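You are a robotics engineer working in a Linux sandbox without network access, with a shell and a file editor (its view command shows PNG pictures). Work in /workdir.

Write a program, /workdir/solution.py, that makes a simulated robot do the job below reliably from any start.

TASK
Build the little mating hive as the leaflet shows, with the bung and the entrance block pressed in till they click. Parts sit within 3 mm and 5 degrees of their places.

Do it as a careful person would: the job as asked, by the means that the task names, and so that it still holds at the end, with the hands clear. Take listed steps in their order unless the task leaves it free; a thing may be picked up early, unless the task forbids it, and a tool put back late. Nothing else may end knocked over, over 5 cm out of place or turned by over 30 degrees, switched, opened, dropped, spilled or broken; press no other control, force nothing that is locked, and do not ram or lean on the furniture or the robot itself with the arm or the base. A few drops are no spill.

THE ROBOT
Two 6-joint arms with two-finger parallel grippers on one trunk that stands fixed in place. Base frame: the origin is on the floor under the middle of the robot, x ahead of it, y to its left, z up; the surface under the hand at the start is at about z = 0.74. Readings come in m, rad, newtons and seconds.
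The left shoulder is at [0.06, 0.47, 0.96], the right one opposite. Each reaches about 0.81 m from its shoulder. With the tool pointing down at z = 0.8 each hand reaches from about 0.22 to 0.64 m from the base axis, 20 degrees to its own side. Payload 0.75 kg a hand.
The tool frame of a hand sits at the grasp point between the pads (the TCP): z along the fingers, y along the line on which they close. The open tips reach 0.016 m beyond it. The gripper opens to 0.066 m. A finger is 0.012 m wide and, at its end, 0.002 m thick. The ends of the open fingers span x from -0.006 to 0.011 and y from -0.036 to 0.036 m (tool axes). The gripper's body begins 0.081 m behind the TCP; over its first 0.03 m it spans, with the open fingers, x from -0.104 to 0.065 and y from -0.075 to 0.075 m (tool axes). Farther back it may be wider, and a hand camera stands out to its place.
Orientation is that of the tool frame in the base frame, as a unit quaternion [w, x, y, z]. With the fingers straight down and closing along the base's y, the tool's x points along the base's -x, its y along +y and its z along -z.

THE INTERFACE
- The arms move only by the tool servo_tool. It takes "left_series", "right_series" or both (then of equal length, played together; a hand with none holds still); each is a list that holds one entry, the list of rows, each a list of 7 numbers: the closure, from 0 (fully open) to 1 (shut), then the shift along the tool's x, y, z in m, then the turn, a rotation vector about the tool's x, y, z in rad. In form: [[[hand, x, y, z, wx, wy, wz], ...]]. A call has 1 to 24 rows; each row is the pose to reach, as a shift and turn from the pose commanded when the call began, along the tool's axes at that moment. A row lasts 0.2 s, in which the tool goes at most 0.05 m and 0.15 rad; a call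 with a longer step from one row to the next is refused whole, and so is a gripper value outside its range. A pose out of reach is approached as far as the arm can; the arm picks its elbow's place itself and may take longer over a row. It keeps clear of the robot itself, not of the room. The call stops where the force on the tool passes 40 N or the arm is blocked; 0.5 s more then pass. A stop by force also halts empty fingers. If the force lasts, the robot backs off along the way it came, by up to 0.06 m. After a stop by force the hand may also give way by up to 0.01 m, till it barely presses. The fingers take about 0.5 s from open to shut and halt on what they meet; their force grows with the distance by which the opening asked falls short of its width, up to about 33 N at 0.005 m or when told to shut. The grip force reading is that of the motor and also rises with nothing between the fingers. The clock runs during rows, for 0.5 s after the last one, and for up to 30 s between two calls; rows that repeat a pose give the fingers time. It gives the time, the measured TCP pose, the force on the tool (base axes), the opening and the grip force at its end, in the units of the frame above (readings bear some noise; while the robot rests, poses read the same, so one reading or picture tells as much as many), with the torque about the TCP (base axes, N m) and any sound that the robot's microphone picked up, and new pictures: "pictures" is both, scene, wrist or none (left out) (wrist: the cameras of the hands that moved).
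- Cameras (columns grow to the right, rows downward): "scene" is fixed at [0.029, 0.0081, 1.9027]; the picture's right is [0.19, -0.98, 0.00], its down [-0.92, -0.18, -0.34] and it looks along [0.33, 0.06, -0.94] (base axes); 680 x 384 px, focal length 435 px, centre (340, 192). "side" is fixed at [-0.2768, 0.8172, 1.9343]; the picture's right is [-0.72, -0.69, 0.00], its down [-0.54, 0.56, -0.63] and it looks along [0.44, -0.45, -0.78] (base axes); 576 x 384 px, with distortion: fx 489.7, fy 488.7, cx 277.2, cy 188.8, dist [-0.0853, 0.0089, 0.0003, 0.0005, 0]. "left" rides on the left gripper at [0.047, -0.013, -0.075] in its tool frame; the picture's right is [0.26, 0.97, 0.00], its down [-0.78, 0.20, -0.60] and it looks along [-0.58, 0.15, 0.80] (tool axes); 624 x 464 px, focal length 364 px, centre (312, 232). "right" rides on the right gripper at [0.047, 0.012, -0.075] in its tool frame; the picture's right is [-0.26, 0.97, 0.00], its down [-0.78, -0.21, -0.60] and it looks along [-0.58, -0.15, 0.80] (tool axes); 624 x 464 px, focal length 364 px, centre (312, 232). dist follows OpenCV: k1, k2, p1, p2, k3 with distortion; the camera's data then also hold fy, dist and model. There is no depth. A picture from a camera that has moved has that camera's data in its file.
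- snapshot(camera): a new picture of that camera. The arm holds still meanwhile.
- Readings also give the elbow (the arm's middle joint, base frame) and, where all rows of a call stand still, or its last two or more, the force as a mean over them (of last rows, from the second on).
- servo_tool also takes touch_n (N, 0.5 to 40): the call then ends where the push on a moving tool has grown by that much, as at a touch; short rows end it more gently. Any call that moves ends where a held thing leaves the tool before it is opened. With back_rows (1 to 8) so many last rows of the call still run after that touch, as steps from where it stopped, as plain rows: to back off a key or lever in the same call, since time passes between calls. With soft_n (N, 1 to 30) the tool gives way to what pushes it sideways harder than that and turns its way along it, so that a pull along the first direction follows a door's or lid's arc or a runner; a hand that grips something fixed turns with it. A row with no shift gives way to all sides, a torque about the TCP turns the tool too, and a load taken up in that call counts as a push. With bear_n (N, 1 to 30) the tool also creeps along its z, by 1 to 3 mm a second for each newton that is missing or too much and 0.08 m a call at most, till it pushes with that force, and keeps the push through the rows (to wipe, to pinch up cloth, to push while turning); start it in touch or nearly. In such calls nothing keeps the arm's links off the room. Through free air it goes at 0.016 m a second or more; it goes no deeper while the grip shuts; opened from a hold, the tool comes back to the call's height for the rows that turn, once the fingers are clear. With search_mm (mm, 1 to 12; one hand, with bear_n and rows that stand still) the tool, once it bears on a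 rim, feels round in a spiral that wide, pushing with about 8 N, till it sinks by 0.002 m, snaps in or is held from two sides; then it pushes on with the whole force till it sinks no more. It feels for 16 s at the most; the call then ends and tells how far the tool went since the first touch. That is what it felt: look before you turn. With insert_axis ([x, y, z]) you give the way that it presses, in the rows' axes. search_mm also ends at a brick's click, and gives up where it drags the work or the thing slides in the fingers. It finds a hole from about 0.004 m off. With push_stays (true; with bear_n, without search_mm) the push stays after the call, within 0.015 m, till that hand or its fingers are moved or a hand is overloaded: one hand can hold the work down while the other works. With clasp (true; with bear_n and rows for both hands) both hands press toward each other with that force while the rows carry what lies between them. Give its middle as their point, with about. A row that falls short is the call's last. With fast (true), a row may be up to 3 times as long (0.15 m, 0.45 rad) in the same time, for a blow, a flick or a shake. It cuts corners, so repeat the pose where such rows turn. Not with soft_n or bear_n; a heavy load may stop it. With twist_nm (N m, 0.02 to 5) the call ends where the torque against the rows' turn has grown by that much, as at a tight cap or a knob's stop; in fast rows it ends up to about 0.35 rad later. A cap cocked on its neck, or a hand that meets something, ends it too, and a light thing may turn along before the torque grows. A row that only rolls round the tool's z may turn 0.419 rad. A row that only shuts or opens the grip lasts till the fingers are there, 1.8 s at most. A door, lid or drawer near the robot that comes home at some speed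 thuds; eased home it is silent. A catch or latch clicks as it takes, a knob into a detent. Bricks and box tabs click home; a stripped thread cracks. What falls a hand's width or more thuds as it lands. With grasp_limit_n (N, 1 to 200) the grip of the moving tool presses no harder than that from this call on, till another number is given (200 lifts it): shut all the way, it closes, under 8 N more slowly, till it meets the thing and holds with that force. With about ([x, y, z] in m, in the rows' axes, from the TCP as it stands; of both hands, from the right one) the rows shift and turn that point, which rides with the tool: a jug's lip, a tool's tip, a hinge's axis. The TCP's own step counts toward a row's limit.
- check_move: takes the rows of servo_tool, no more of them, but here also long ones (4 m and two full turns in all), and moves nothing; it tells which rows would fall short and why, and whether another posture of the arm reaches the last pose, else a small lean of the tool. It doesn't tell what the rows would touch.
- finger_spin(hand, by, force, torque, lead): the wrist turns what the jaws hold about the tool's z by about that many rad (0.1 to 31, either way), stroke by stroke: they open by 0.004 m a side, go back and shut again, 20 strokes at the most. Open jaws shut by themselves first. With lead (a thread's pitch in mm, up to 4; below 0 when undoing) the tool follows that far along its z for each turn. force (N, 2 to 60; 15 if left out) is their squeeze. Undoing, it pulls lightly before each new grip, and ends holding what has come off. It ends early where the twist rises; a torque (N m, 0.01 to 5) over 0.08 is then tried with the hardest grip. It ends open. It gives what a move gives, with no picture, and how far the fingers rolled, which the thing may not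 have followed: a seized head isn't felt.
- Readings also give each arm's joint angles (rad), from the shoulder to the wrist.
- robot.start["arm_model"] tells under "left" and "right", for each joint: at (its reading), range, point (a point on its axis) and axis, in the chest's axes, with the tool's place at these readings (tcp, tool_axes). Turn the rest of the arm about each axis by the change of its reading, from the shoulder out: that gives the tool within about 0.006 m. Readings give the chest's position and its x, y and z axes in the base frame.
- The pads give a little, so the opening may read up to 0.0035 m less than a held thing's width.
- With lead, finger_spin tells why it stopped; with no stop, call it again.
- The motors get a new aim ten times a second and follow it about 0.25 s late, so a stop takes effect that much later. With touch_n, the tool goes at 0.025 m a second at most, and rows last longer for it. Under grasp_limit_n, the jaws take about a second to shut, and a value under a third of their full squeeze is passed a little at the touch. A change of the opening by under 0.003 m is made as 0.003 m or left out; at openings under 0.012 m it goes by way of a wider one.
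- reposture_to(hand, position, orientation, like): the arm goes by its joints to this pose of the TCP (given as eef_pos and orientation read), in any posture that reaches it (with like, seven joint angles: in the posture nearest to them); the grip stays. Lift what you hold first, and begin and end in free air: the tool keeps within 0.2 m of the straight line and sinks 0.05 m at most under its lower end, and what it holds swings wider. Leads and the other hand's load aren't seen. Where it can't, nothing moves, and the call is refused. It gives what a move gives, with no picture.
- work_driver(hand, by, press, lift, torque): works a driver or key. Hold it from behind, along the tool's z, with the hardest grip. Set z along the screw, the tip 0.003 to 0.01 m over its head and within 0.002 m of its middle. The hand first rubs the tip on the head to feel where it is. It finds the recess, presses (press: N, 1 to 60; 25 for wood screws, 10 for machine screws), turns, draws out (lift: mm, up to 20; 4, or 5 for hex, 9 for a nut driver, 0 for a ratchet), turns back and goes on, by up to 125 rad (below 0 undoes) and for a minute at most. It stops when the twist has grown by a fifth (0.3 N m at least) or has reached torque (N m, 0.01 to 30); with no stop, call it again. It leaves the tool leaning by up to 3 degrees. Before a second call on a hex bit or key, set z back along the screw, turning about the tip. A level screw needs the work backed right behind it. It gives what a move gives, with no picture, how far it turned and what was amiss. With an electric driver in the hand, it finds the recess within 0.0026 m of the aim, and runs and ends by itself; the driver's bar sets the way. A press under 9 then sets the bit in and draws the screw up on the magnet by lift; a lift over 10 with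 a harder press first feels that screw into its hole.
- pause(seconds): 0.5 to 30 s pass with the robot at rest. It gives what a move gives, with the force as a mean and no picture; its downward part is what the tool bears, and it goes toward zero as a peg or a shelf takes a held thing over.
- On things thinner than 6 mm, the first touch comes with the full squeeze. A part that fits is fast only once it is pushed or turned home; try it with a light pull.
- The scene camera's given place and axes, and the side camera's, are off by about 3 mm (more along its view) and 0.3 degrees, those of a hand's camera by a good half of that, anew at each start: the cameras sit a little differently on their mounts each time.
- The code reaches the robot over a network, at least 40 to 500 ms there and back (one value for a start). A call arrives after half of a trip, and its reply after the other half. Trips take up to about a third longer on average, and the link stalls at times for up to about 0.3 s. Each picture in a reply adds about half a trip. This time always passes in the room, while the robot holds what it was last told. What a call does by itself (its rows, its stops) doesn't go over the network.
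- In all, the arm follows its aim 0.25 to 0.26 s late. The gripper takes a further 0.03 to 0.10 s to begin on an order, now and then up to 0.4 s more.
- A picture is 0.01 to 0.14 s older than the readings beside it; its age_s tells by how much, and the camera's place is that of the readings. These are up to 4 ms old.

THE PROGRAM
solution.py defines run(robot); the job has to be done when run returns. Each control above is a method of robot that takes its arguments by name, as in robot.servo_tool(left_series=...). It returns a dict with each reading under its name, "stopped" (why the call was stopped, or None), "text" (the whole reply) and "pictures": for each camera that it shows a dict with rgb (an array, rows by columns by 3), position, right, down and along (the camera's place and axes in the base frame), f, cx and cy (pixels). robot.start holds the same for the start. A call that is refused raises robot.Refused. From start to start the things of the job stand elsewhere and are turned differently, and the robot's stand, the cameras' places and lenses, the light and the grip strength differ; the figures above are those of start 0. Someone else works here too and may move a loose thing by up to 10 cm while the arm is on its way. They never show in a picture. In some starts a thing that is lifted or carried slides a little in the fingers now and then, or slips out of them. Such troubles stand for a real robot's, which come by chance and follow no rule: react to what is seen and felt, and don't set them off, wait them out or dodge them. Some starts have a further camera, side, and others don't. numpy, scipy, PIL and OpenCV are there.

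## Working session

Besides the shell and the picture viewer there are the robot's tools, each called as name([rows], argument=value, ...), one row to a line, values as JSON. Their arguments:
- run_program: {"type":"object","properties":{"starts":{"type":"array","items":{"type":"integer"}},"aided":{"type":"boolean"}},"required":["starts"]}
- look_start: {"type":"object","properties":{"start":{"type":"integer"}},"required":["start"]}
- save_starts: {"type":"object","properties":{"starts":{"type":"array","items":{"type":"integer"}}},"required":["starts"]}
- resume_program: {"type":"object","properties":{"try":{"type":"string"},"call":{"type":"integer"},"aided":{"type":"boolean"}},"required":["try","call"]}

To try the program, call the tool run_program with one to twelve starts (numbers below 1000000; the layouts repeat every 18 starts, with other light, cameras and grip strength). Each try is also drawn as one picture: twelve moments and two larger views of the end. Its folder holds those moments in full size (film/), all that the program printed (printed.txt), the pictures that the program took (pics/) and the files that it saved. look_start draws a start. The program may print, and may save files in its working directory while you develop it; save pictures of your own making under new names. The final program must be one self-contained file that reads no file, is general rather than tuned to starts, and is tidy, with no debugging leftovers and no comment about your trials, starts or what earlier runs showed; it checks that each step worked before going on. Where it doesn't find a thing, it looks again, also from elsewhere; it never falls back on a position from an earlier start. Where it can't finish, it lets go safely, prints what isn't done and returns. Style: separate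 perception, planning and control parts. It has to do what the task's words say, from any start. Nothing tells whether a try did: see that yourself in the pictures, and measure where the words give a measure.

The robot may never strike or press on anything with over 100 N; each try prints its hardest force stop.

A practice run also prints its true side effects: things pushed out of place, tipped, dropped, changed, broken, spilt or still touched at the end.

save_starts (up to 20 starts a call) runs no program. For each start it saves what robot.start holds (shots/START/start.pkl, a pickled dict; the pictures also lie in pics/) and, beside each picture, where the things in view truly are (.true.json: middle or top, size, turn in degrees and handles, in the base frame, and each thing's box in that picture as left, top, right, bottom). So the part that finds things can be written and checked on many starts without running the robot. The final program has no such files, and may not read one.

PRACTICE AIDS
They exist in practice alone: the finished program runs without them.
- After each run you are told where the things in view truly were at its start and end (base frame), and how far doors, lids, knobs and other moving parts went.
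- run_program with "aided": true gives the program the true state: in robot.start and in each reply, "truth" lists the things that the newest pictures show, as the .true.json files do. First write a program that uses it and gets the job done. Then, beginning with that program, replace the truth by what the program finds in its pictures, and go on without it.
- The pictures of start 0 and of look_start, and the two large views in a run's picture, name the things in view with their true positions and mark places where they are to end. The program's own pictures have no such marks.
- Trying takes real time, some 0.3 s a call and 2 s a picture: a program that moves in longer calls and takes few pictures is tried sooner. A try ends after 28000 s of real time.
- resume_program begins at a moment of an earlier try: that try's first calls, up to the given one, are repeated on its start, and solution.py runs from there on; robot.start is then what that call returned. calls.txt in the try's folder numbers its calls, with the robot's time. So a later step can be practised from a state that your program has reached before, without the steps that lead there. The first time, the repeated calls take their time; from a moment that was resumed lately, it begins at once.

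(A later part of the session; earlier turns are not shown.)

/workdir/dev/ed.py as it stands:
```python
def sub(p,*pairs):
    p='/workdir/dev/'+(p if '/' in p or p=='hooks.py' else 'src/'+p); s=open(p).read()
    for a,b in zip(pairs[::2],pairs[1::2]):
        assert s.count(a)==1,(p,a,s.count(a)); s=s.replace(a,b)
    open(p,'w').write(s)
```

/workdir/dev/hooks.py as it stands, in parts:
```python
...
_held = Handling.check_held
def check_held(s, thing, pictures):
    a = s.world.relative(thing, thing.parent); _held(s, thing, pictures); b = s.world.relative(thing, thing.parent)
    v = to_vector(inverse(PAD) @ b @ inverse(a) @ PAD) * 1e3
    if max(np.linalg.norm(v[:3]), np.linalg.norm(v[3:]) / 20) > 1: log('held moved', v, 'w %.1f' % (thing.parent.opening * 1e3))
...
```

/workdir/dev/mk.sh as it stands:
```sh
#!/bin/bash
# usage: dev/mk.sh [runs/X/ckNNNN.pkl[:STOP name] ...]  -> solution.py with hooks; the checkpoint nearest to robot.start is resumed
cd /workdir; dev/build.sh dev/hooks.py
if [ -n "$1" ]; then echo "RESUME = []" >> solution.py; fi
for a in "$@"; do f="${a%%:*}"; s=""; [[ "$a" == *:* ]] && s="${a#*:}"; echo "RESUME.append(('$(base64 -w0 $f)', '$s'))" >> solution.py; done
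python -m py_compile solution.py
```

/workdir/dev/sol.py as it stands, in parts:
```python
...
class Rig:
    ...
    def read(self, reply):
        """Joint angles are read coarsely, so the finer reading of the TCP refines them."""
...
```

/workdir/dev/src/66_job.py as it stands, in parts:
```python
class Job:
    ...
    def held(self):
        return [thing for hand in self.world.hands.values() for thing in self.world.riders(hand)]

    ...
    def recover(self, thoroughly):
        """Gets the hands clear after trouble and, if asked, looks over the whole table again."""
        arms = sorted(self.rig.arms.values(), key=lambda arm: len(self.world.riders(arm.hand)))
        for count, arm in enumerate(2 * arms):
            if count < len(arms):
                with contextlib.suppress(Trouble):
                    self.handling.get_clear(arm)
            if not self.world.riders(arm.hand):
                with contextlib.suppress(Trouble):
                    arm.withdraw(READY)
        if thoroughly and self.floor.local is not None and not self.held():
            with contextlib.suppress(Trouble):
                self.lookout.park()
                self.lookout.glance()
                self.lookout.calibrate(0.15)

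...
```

```bash
cd /workdir/dev; cat > e_tmp.py <<'EOF'
from ed import sub
sub('66_job.py','''        if thoroughly and self.floor.local is not None and not self.held():''','''        if thoroughly and self.floor.local is not None and not any(thing.was_missed for thing in self.held()):''')
EOF
python e_tmp.py; sed -i 's/^def check_held(s, thing, pictures):/def check_held(s, thing, pictures):/' hooks.py; cd ..; dev/mk.sh 'runs/048_start62/ck0445.pkl:frame 2' 'runs/048_start61/ck0752.pkl:bung'
```

```text
(no output)
```

resume_program(try="048_start62", call=445)

```text
start 62: the program ran to its end; ended at 1017 s after 130 calls; force stops 0; side effects: none; picture: runs/049_start62/film.png
truly, at the start (base frame, m): hive floor middle [0.548, 0.042, 0.81], turned 20.0 degrees; blue back wall middle [0.689, 0.447, 0.798], turned -100.0 degrees; white end wall middle [0.595, 0.533, 0.798], turned -100.0 degrees; white end wall middle [0.57, 0.399, 0.798], turned -100.0 degrees; yellow front wall middle [0.642, 0.455, 0.798], turned -100.0 degrees; green feeder middle [0.308, 0.012, 0.788], turned 180.0 degrees; white queen excluder middle [0.349, -0.338, 0.801], turned -89.0 degrees; small comb frame middle [0.345, -0.15, 0.805], turned -89.0 degrees; small comb frame middle [0.346, -0.197, 0.805], turned -89.0 degrees; small comb frame middle [0.347, -0.244, 0.805], turned -89.0 degrees; small comb frame middle [0.348, -0.291, 0.805], turned -89.0 degrees; crown board middle [0.386, 0.405, 0.751], turned -97.0 degrees; red hive roof middle [0.538, -0.27, 0.763], turned 76.0 degrees; red entrance block middle [0.452, 0.231, 0.748], turned -60.0 degrees; feed hole bung middle [0.532, 0.246, 0.751], turned -107.0 degrees; comb holder middle [0.347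, -0.244, 0.788], turned -89.0 degrees
truly, at the end (base frame, m): hive floor middle [0.39, 0.164, 0.81], turned 178.0 degrees; blue back wall middle [0.388, 0.094, 0.806], turned 178.0 degrees; white end wall middle [0.496, 0.145, 0.806], turned 88.0 degrees; white end wall middle [0.283, 0.154, 0.806], turned -92.0 degrees; yellow front wall middle [0.392, 0.205, 0.806], turned 178.0 degrees; green feeder middle [0.312, 0.152, 0.804], turned -2.0 degrees; white queen excluder middle [0.343, 0.151, 0.805], turned 178.0 degrees; small comb frame middle [0.345, -0.15, 0.805], turned -89.0 degrees; small comb frame middle [0.346, -0.197, 0.805], turned -89.0 degrees; small comb frame middle [0.347, -0.244, 0.805], turned -89.0 degrees; small comb frame middle [0.468, 0.146, 0.809], turned -2.0 degrees; crown board middle [0.386, 0.405, 0.751], turned -97.0 degrees; red hive roof middle [0.538, -0.27, 0.763], turned 76.0 degrees; red entrance block middle [0.393, 0.217, 0.765], turned 178.0 degrees; feed hole bung middle [0.533, 0.638, 0.751], turned 88.0 degrees
Not done: frame 2, frame 3, frame 4, crown, bung, roof.
```

resume_program(try="048_start61", call=752)

```text
start 61: the program ran to its end; ended at 1256 s after 46 calls; force stops 0; side effects: none; picture: runs/050_start61/film.png
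truly, at the start (base frame, m): hive floor middle [0.525, 0.044, 0.81], turned -118.0 degrees; blue back wall middle [0.697, 0.345, 0.798], turned -98.0 degrees; white end wall middle [0.6, 0.428, 0.798], turned -98.0 degrees; white end wall middle [0.581, 0.293, 0.798], turned -98.0 degrees; yellow front wall middle [0.65, 0.352, 0.798], turned -98.0 degrees; green feeder middle [0.299, -0.026, 0.788], turned -3.0 degrees; white queen excluder middle [0.346, -0.368, 0.801], turned -93.0 degrees; small comb frame middle [0.354, -0.18, 0.805], turned -93.0 degrees; small comb frame middle [0.352, -0.227, 0.805], turned -93.0 degrees; small comb frame middle [0.35, -0.274, 0.805], turned -93.0 degrees; small comb frame middle [0.348, -0.321, 0.805], turned -93.0 degrees; crown board middle [0.416, 0.425, 0.751], turned -98.0 degrees; red hive roof middle [0.575, -0.274, 0.763], turned -85.0 degrees; red entrance block middle [0.451, 0.257, 0.748], turned -58.0 degrees; feed hole bung middle [0.31, 0.059, 0.751], turned -109.0 degrees; comb holder middle [0.35, -0.274, 0.788], turned -93.0 degrees
truly, at the end (base frame, m): hive floor middle [0.4, 0.174, 0.81], turned -164.0 degrees; blue back wall middle [0.42, 0.107, 0.806], turned -164.0 degrees; white end wall middle [0.507, 0.189, 0.806], turned 106.0 degrees; white end wall middle [0.302, 0.129, 0.806], turned 106.0 degrees; yellow front wall middle [0.389, 0.213, 0.806], turned -164.0 degrees; green feeder middle [0.329, 0.137, 0.804], turned -163.0 degrees; white queen excluder middle [0.36, 0.146, 0.805], turned -164.0 degrees; small comb frame middle [0.384, 0.154, 0.809], turned 16.0 degrees; small comb frame middle [0.416, 0.163, 0.809], turned 16.0 degrees; small comb frame middle [0.448, 0.172, 0.809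], turned 16.0 degrees; small comb frame middle [0.479, 0.182, 0.809], turned 16.0 degrees; crown board middle [0.404, 0.16, 0.867], turned -164.0 degrees; red hive roof middle [0.575, -0.274, 0.763], turned -85.0 degrees; red entrance block middle [0.386, 0.224, 0.764], turned -164.0 degrees; feed hole bung middle [0.302, 0.538, 0.751], turned 31.0 degrees
Not done: bung, roof.
```

```bash
cd /workdir; ls; ls dev dev/src; wc -l dev/src/*.py; awk 'length>120 {print FILENAME": "FNR}' dev/src/*.py; ls runs | tail -20
```

```text
__pycache__
dev
pics
runs
shots
solution.py
start0
view
dev:
an1.py
an2.py
an3.py
an4.py
an5.py
an6.py
an7.py
an8.py
an9.py
build.sh
carve.npz
core.py
crop.py
e28.py
e28b.py
e28c.py
e29.py
e29b.py
e29c.py
e_tmp.py
ed.py
ex1.py
ex2.py
ex3.py
exlib.py
hooks.py
items.pkl
kin.py
lay.py
lf.py
lg.sh
lib.py
mk.sh
ov.py
pics.py
plan_test.py
s1.py
s2.py
s3.py
s4.py
s_sync.py
scrop.py
shapes.py
sm.sh
sol.py
src
src_027
src_029
src_030
src_032
src_047
src_v1
st_blk.py
st_off.py
st_tip.py
st_view.py
t1.py
t_cal.py
t_carve.py
t_cr.py
t_dbg.py
t_edge.py
t_gl.py
t_gr.py
t_held.py
t_hold.py
t_hold2.py
t_hold3.py
t_hull.py
t_lean.py
t_lift.py
t_off.py
t_res.py
t_res2.py
t_roll.py
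t_roll2.py
t_route.py
t_route2.py
t_sag.py
t_seq.py
t_sw.py
t_sync.py
t_tum.py
t_view.py
tipsonly.py
top.py
truth.py
viz.py
zoom.py

dev/src:
10_geometry.py
20_models.py
30_perception.py
35_survey.py
40_planning.py
45_plans.py
47_rescue.py
50_control.py
60_lookout.py
62_handling.py
64_fitting.py
66_job.py
   106 dev/src/10_geometry.py
   254 dev/src/20_models.py
   461 dev/src/30_perception.py
   197 dev/src/35_survey.py
   144 dev/src/40_planning.py
   427 dev/src/45_plans.py
   171 dev/src/47_rescue.py
   226 dev/src/50_control.py
   300 dev/src/60_lookout.py
   209 dev/src/62_handling.py
   350 dev/src/64_fitting.py
   200 dev/src/66_job.py
  3045 total
038_start20
039_start47
040_start56
041_start56
042_start47
043_start20
044_start23
045_start12
046_start12
047_start12
048_start61
048_start62
048_start63
048_start64
048_start65
048_start66
048_start67
048_start68
049_start62
050_start61
```

```bash
cd /workdir; cat dev/build.sh dev/mk.sh dev/sm.sh
```

```text
#!/bin/bash
# usage: dev/build.sh [extra dev files...]  -> solution.py ; dev/sol.py is always the bare program
cd /workdir; cat dev/src/*.py > dev/sol.py; cat dev/sol.py "$@" > solution.py
#!/bin/bash
# usage: dev/mk.sh [runs/X/ckNNNN.pkl[:STOP name] ...]  -> solution.py with hooks; the checkpoint nearest to robot.start is resumed
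cd /workdir; dev/build.sh dev/hooks.py
if [ -n "$1" ]; then echo "RESUME = []" >> solution.py; fi
for a in "$@"; do f="${a%%:*}"; s=""; [[ "$a" == *:* ]] && s="${a#*:}"; echo "RESUME.append(('$(base64 -w0 $f)', '$s'))" >> solution.py; done
python -m py_compile solution.py
#!/bin/bash
# usage: sm.sh RUN [START] : short summary of logs
for d in /workdir/runs/$(printf %03d $1)_start${2:-*}; do echo "== $(basename $d) offers $(grep -c ' offer ' $d/log.txt) FAILs $(grep -c ' FAIL' $d/log.txt)"; grep -E "TROUBLE|!!|CRASH|END|STATION|Error" $d/log.txt | grep -v "\['heard: snap'\]" | cut -c1-${W:-190} | sed 's/  */ /g' | head -${N:-14}; done
```

```bash
cd /workdir; dev/build.sh; cat > dev/lint.py <<'EOF'
import ast, re, collections
src = open('/workdir/dev/sol.py').read()
tree = ast.parse(src)
words = collections.Counter(re.findall(r'[A-Za-z_]\w*', src))
for node in ast.walk(tree):
    if isinstance(node, (ast.FunctionDef, ast.ClassDef)):
        if words[node.name] < 2 and not node.name.startswith('__'):
            print('unused def', node.name)
        if not ast.get_docstring(node) and not node.name.startswith('__'):
            print('no doc', node.name, node.lineno, node.end_lineno - node.lineno + 1)
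    if isinstance(node, ast.FunctionDef):
        stores = {n.id for n in ast.walk(node) if isinstance(n, ast.Name) and isinstance(n.ctx, ast.Store)}
        loads = {n.id for n in ast.walk(node) if isinstance(n, ast.Name) and isinstance(n.ctx, ast.Load)}
        for s in stores - loads - {'_'}:
            print('unused local', node.name, s)
        for a in node.args.args:
            if a.arg not in loads and a.arg not in ('self', 'cls'):
                print('unused arg', node.name, a.arg)
for node in tree.body:
    if isinstance(node, ast.Assign):
        for t in node.targets:
            for n in ast.walk(t):
                if isinstance(n, ast.Name) and words[n.id] < 2:
                    print('unused const', n.id)
    if isinstance(node, (ast.Import, ast.ImportFrom)):
        for a in node.names:
            n = a.asname or a.name
            if words[n] < 2: print('unused import', n)
EOF
python dev/lint.py; grep -n -i -E "print\(|debug|trial|start [0-9]|run 0|TODO|open\(" dev/sol.py | cut -c1-170
```

```text
no doc shift 44 2
no doc mm 48 2
no doc inverse 52 3
no doc apply 57 2
no doc to_vector 66 2
no doc blend 75 3
no doc yaw_of 95 2
no doc wrap 99 2
no doc on_table 103 2
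no doc floor_shape 200 8
no doc long_wall_shape 210 6
no doc rack_shape 218 4
no doc holder_shape 224 4
no doc frame_shape 230 5
no doc gripper_boxes 309 4
no doc Lens 403 9
no doc Picture 414 40
no doc crosses_hull 468 5
no doc crosses_rounds 475 9
no doc is_in_way 1528 2
no doc BungFitting 2740 22
no doc run 3039 7
no doc forward 334 2
no doc edge_gap 435 3
no doc share 545 3
no doc is_plausible 549 2
no doc other 577 2
no doc known 580 2
no doc lying 583 2
no doc correction 596 3
no doc joints 600 2
no doc pose 603 7
no doc relative 611 2
no doc camera 619 5
no doc forget 631 4
no doc doubt 636 3
no doc hidden 668 14
no doc _layer 900 5
no doc allowed 996 4
no doc add 1064 2
no doc add_arm 1067 2
no doc _link 1110 15
no doc pair_costs 1196 2
no doc cells 1367 2
no doc movable 1393 2
no doc work_cost 1396 6
no doc merit 1542 3
no doc way 1546 2
no doc _edges 1644 3
no doc pair_costs 1649 2
no doc is_pressing 1800 2
no doc q 1804 2
no doc pose 1808 2
no doc solve 1811 5
no doc follow 1846 6
no doc straight 1853 2
no doc grip 1902 3
no doc picture 1975 10
no doc free_arms 2010 2
no doc nearest_arm 2013 2
no doc park 2016 3
no doc survey 2020 3
no doc first_survey 2037 23
no doc view_thing 2151 4
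no doc find_standing 2243 7
no doc find_seated 2251 13
no doc shut_on 2329 6
no doc has_slipped 2348 2
no doc set_down 2424 12
no doc free_and_holding 2437 2
no doc look 2549 8
no doc bring_over 2563 6
no doc lower 2589 4
no doc insert 2629 9
no doc fit 2651 4
unused arg backing force
no doc hears_click 2669 2
no doc insert 2688 8
no doc fit 2727 11
no doc look 2743 3
no doc place 2748 2
no doc has_entered 2751 3
no doc start_in 2755 7
no doc place 2772 2
no doc set_brace 2775 19
no doc backing 2795 3
no doc look 2799 2
no doc hover 2802 2
no doc approach 2805 4
no doc has_entered 2810 3
no doc start_in 2828 7
no doc draw_out 2836 3
no doc stand_down 2840 6
no doc is_done 2861 4
no doc to_do 2866 2
no doc held 2869 2
no doc attempt 3014 8
no doc work 3023 6
no doc scores 519 5
no doc share 773 2
no doc shows 856 5
no doc allowed 2030 4
no doc look 2322 3
no doc search 2362 2
no doc tool 2425 2
no doc look 2452 2
no doc tool 2704 3
no doc brace 2783 2
779:    def trial(self, things, pictures, parent, guess, spread, about=np.eye(4), merit=lambda: 1, **options):
793:        trials = (self.trial(things, pictures, parent, guess, *arguments, **options) for guess in guesses)
794:        score, state = max(trials, key=lambda trial: trial[0], default=(0.0, None))
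1346:def footprint(boxes, step=0.024):
1406:        base, porch = footprint(self.BASE, 0.03), footprint(self.PORCH, 0.036)
1474:    points = footprint(thing.shape.bulk, 0.04)
1507:    gap = Floorplan.swept(way, thing).gap(poses, footprint(thing.shape.bulk, 0.04))
1529:    return Floorplan.swept(way, thing).gap(world.pose(thing), footprint(thing.shape.bulk)) < margin
2133:            free = taken.gap(world.pose(stand) @ guesses, footprint(part.shape.bulk)) > -0.005
2188:            fits = np.array([world.trial(group, pictures, wall.parent, guess, SNUG, inverse(guess) @ place)[0]
3019:                print(f'{trouble}.')
3036:        print(f'Not done: {left_over}.' if left_over else 'The hive is built.')
3044:        print(f'Stopping: {trouble}.')
```

```bash
cd /workdir; cat dev/src/66_job.py; sed -n 1,30p dev/src/10_geometry.py
```

```text
class Job:
    """Goes through the leaflet. Each step starts from what is known, so it can be taken up again."""

    PASSED_ON = ('excluder', 'frame', 'roof')
    TRIES = 8

    def __init__(self, robot):
        self.world = World()
        self.rig = Rig(robot, self.world)
        self.left, self.right = self.rig.arms.values()
        self.lookout = Lookout(self.rig)
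        self.handling = Handling(self.rig, self.lookout)
        self.floor = self.world['floor']
        self.plan, self.station_cost = Floorplan(self.world), 0.0

    def is_done(self, thing):
        if thing.kind in ('block', 'bung'):
            return thing.clicked and thing.parent is self.floor
        return thing.parent is self.floor and misfit(thing, self.world.relative(thing, self.floor)) < 1

    def to_do(self):
        return [self.world[name] for name in PLACES if not self.is_done(self.world[name])]

    def held(self):
        return [thing for hand in self.world.hands.values() for thing in self.world.riders(hand)]

    def park_part(self, thing, way):
        """Sets a part down out of the floor's way, where the left hand can take it as it needs to."""
        arm = self.rig.arms[plan_parking(self.world, thing, way)[0].name]
        self.lookout.locate(thing, arm)
        hand, number, tool, at = plan_parking(self.world, thing, way)
        if hand is arm.hand:
            self.handling.pick(arm, thing, number, tool)
            self.handling.set_down(arm, thing, at)

    def put_back(self):
        """Sets down whatever the hands hold."""
        world = self.world
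        for thing in self.held():
            for _ in range(2):
                if not lets_stand(thing, world.relative(thing.parent, thing)):
                    self.handling.pass_on(thing)
            self.handling.set_down(self.rig.arms[thing.parent.name], thing, plan_setting_down(world, thing))

    def rescue(self, thing):
        """Takes up a part that none of the usual grips gets at, with whichever hand can."""
        try:
            arm = self.rig.arms[plan_rescue(self.world, thing, self.world.hands.values())[0].name]
        except Trouble:
            self.world.forget(thing)
            raise
        self.lookout.locate(thing, arm)
        self.handling.scoop_up(arm, thing, *plan_rescue(self.world, thing, [arm.hand])[1:])

    def drag(self, way):
        """Draws the floor some way over the table, by one of its posts."""
        world, arm, floor = self.world, self.left, self.floor
        self.lookout.clear_for(arm)
        tool, poses = plan_stroke(world, way)
        self.handling.reach_down(arm, floor, tool)
        self.handling.shut_on(arm, floor, GRIPS['floor'].width)
        start, held = world.pose(floor), world.relative(floor, arm.hand)
        corners = np.r_[start[None], poses] @ inverse(held)
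        with contextlib.suppress(Stopped):
            arm.follow(arm.solve(np.concatenate([line(a, b) for a, b in zip(corners, corners[1:])])), 0.008, False, 3)
        at = arm.pose @ held
        at = on_table(*at[:2, 3], yaw_of(at))
        self.handling.let_go(arm, floor, None, at, LYING, FULL_OPENING)
        self.lookout.view_thing(arm, floor)
        post = shift(*(tool @ PAD)[:2, 3])
        lag = np.sign(wrap(yaw_of(start) - yaw_of(at))) * np.radians([4, 12, -4, 20, 28, -12])
        guesses = at @ post @ turn(2, lag) @ inverse(post)
        if not world.search(self.lookout.group(floor), [self.rig.picture('left')], None, guesses, LYING, post):
            self.lookout.locate(floor, arm)

    def bring_floor(self):
        """Clears the way and draws the floor to its station."""
        world = self.world
        self.put_back()
        for name in self.plan.MOVABLE:
            if world[name].local is None:
                self.lookout.find_fallen(world[name])
            if world[name].parent is None and world.is_toppled(world[name]):
                self.rescue(world[name])
                self.put_back()
        for _ in range(16):
            self.lookout.glance()
            way, gain = self.plan.plan()
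            arrived = gain < 0.45
            if arrived:
                way = world.pose(self.floor)[None]
            in_way = [thing for thing in self.plan.movable() if is_in_way(world, thing, way, 0 if arrived else 0.014)
                      or not arrived and is_awkward(world, thing, way[-1])]
            if in_way:
                self.park_part(in_way[0], way)
            elif arrived:
                break
            else:
                self.drag(way)
        self.station_cost = self.plan.work_cost(world.pose(self.floor))

    def take(self, thing):
        """Picks a part up: with the left hand if it can take it as its place asks, or else with the right."""
        world, station = self.world, self.world.pose(self.floor)
        if world.is_toppled(thing):
            return self.rescue(thing)
        for _ in range(3):
            if thing in self.plan.movable() and is_awkward(world, thing, station):
                self.park_part(thing, station[None])
        onward = {self.left: fitting_costs(self.left.kin, thing, station)}
        if thing.kind in self.PASSED_ON:
            onward[self.right] = passing_costs(world, thing) + 0.3 * GRIPS[thing.kind].costs
        arm = min(onward, key=lambda arm: (picking_costs(world, arm.hand, thing)[0] + onward[arm]).min())
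        self.lookout.locate(thing, arm)
        costs, tools = picking_costs(world, arm.hand, thing)
        for number, in cheapest(costs + onward[arm], 1):
            return self.handling.pick(arm, thing, number, tools[number])
        self.rescue(thing)

    def fetch(self, thing):
        """Gets a part into the left hand, held as its place asks."""
        for _ in range(7):
            if is_well_held(self.world, thing):
                return
            if not isinstance(thing.parent, Hand):
                self.take(thing)
            elif thing.name in self.plan.MOVABLE and lets_stand(thing, self.world.relative(thing.parent, thing)):
                self.put_back()
            else:
                self.handling.pass_on(thing)
        raise Trouble(f'the left hand gets no good hold of the {thing.name}')

    def build(self, thing):
        """Gets a part from wherever it is into its place."""
        world = self.world
        if thing.local is None:
            self.lookout.find_fallen(thing)
        if self.is_done(thing):
            return
        method = {'block': BlockFitting, 'bung': BungFitting}.get(thing.kind, Fitting)
        sticks = thing.parent is self.floor and method is not Fitting and method(self, thing).has_entered()
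        if not (isinstance(thing.parent, Hand) or sticks):
            self.lookout.glance()
            is_open = world['crown'].parent is not self.floor
            if is_open and self.plan.work_cost(world.pose(self.floor)) > self.station_cost + 2:
                self.bring_floor()
        if not sticks:
            self.fetch(thing)
        method(self, thing).fit()
        if not self.is_done(thing):
            raise Trouble(f'the {thing.name} is not in its place')

    def recover(self, thoroughly):
        """Gets the hands clear after trouble and, if asked, looks over the whole table again."""
        arms = sorted(self.rig.arms.values(), key=lambda arm: len(self.world.riders(arm.hand)))
        for count, arm in enumerate(2 * arms):
            if count < len(arms):
                with contextlib.suppress(Trouble):
                    self.handling.get_clear(arm)
            if not self.world.riders(arm.hand):
                with contextlib.suppress(Trouble):
                    arm.withdraw(READY)
        if thoroughly and self.floor.local is not None and not any(thing.was_missed for thing in self.held()):
            with contextlib.suppress(Trouble):
                self.lookout.park()
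                self.lookout.glance()
                self.lookout.calibrate(0.15)

    def attempt(self, step, *arguments):
        for count in range(self.TRIES):
            try:
                return step(*arguments)
            except Trouble as trouble:
                print(f'{trouble}.')
                self.recover(thoroughly=count % 2 == 1)
        raise Trouble('it has been tried often enough')

    def work(self):
        self.attempt(self.lookout.first_survey)
        self.attempt(self.bring_floor)
        for _ in range(len(LEAFLET) + 3):
            if self.to_do():
                self.attempt(self.build, self.to_do()[0])

    def finish(self):
        """Leaves the hands empty and clear, and tells how the job stands."""
        for step in (self.put_back, self.lookout.park):
            with contextlib.suppress(Trouble):
                step()
        left_over = ', '.join(thing.name for thing in self.to_do())
        print(f'Not done: {left_over}.' if left_over else 'The hive is built.')


def run(robot):
    job = Job(robot)
    try:
        job.work()
    except Trouble as trouble:
        print(f'Stopping: {trouble}.')
    job.finish()
"""Builds the little mating hive with two soft arms and their cameras.

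The hive floor is drawn to a station near the left arm, which fits every part
in the leaflet's order. The right arm hands it what it cannot reach, watches
each fit from the side and backs the hive while the entrance block is pressed.
A part that gets away is looked for, taken up however it lies, and passed from
hand to hand till it is held as its place asks.

Parts of this file: geometry, models, perception, planning, control, the job.
Lengths are metres, except in the shape tables, which are millimetres.
"""
import contextlib
import functools
import heapq
import itertools

import cv2
import numpy as np
from scipy.spatial.transform import Rotation


# ============================================================ geometry

def pose(rotation=None, position=(0, 0, 0)):
    """A 4x4 pose, or a stack of them."""
    rotation = np.eye(3) if rotation is None else np.asarray(rotation)
    position = np.asarray(position, float)
    out = np.zeros(np.broadcast_shapes(rotation.shape[:-2], position.shape[:-1]) + (4, 4))
    out[..., :3, :3], out[..., :3, 3], out[..., 3, 3] = rotation, position, 1
    return out
```

```bash
cd /workdir; rm -rf dev/src_050; cp -r dev/src dev/src_050; dev/mk.sh; df -h /workdir | tail -1; du -sh runs
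```

```text
/dev/vda        252G   12G   70G  14% /
9.2G	runs
```

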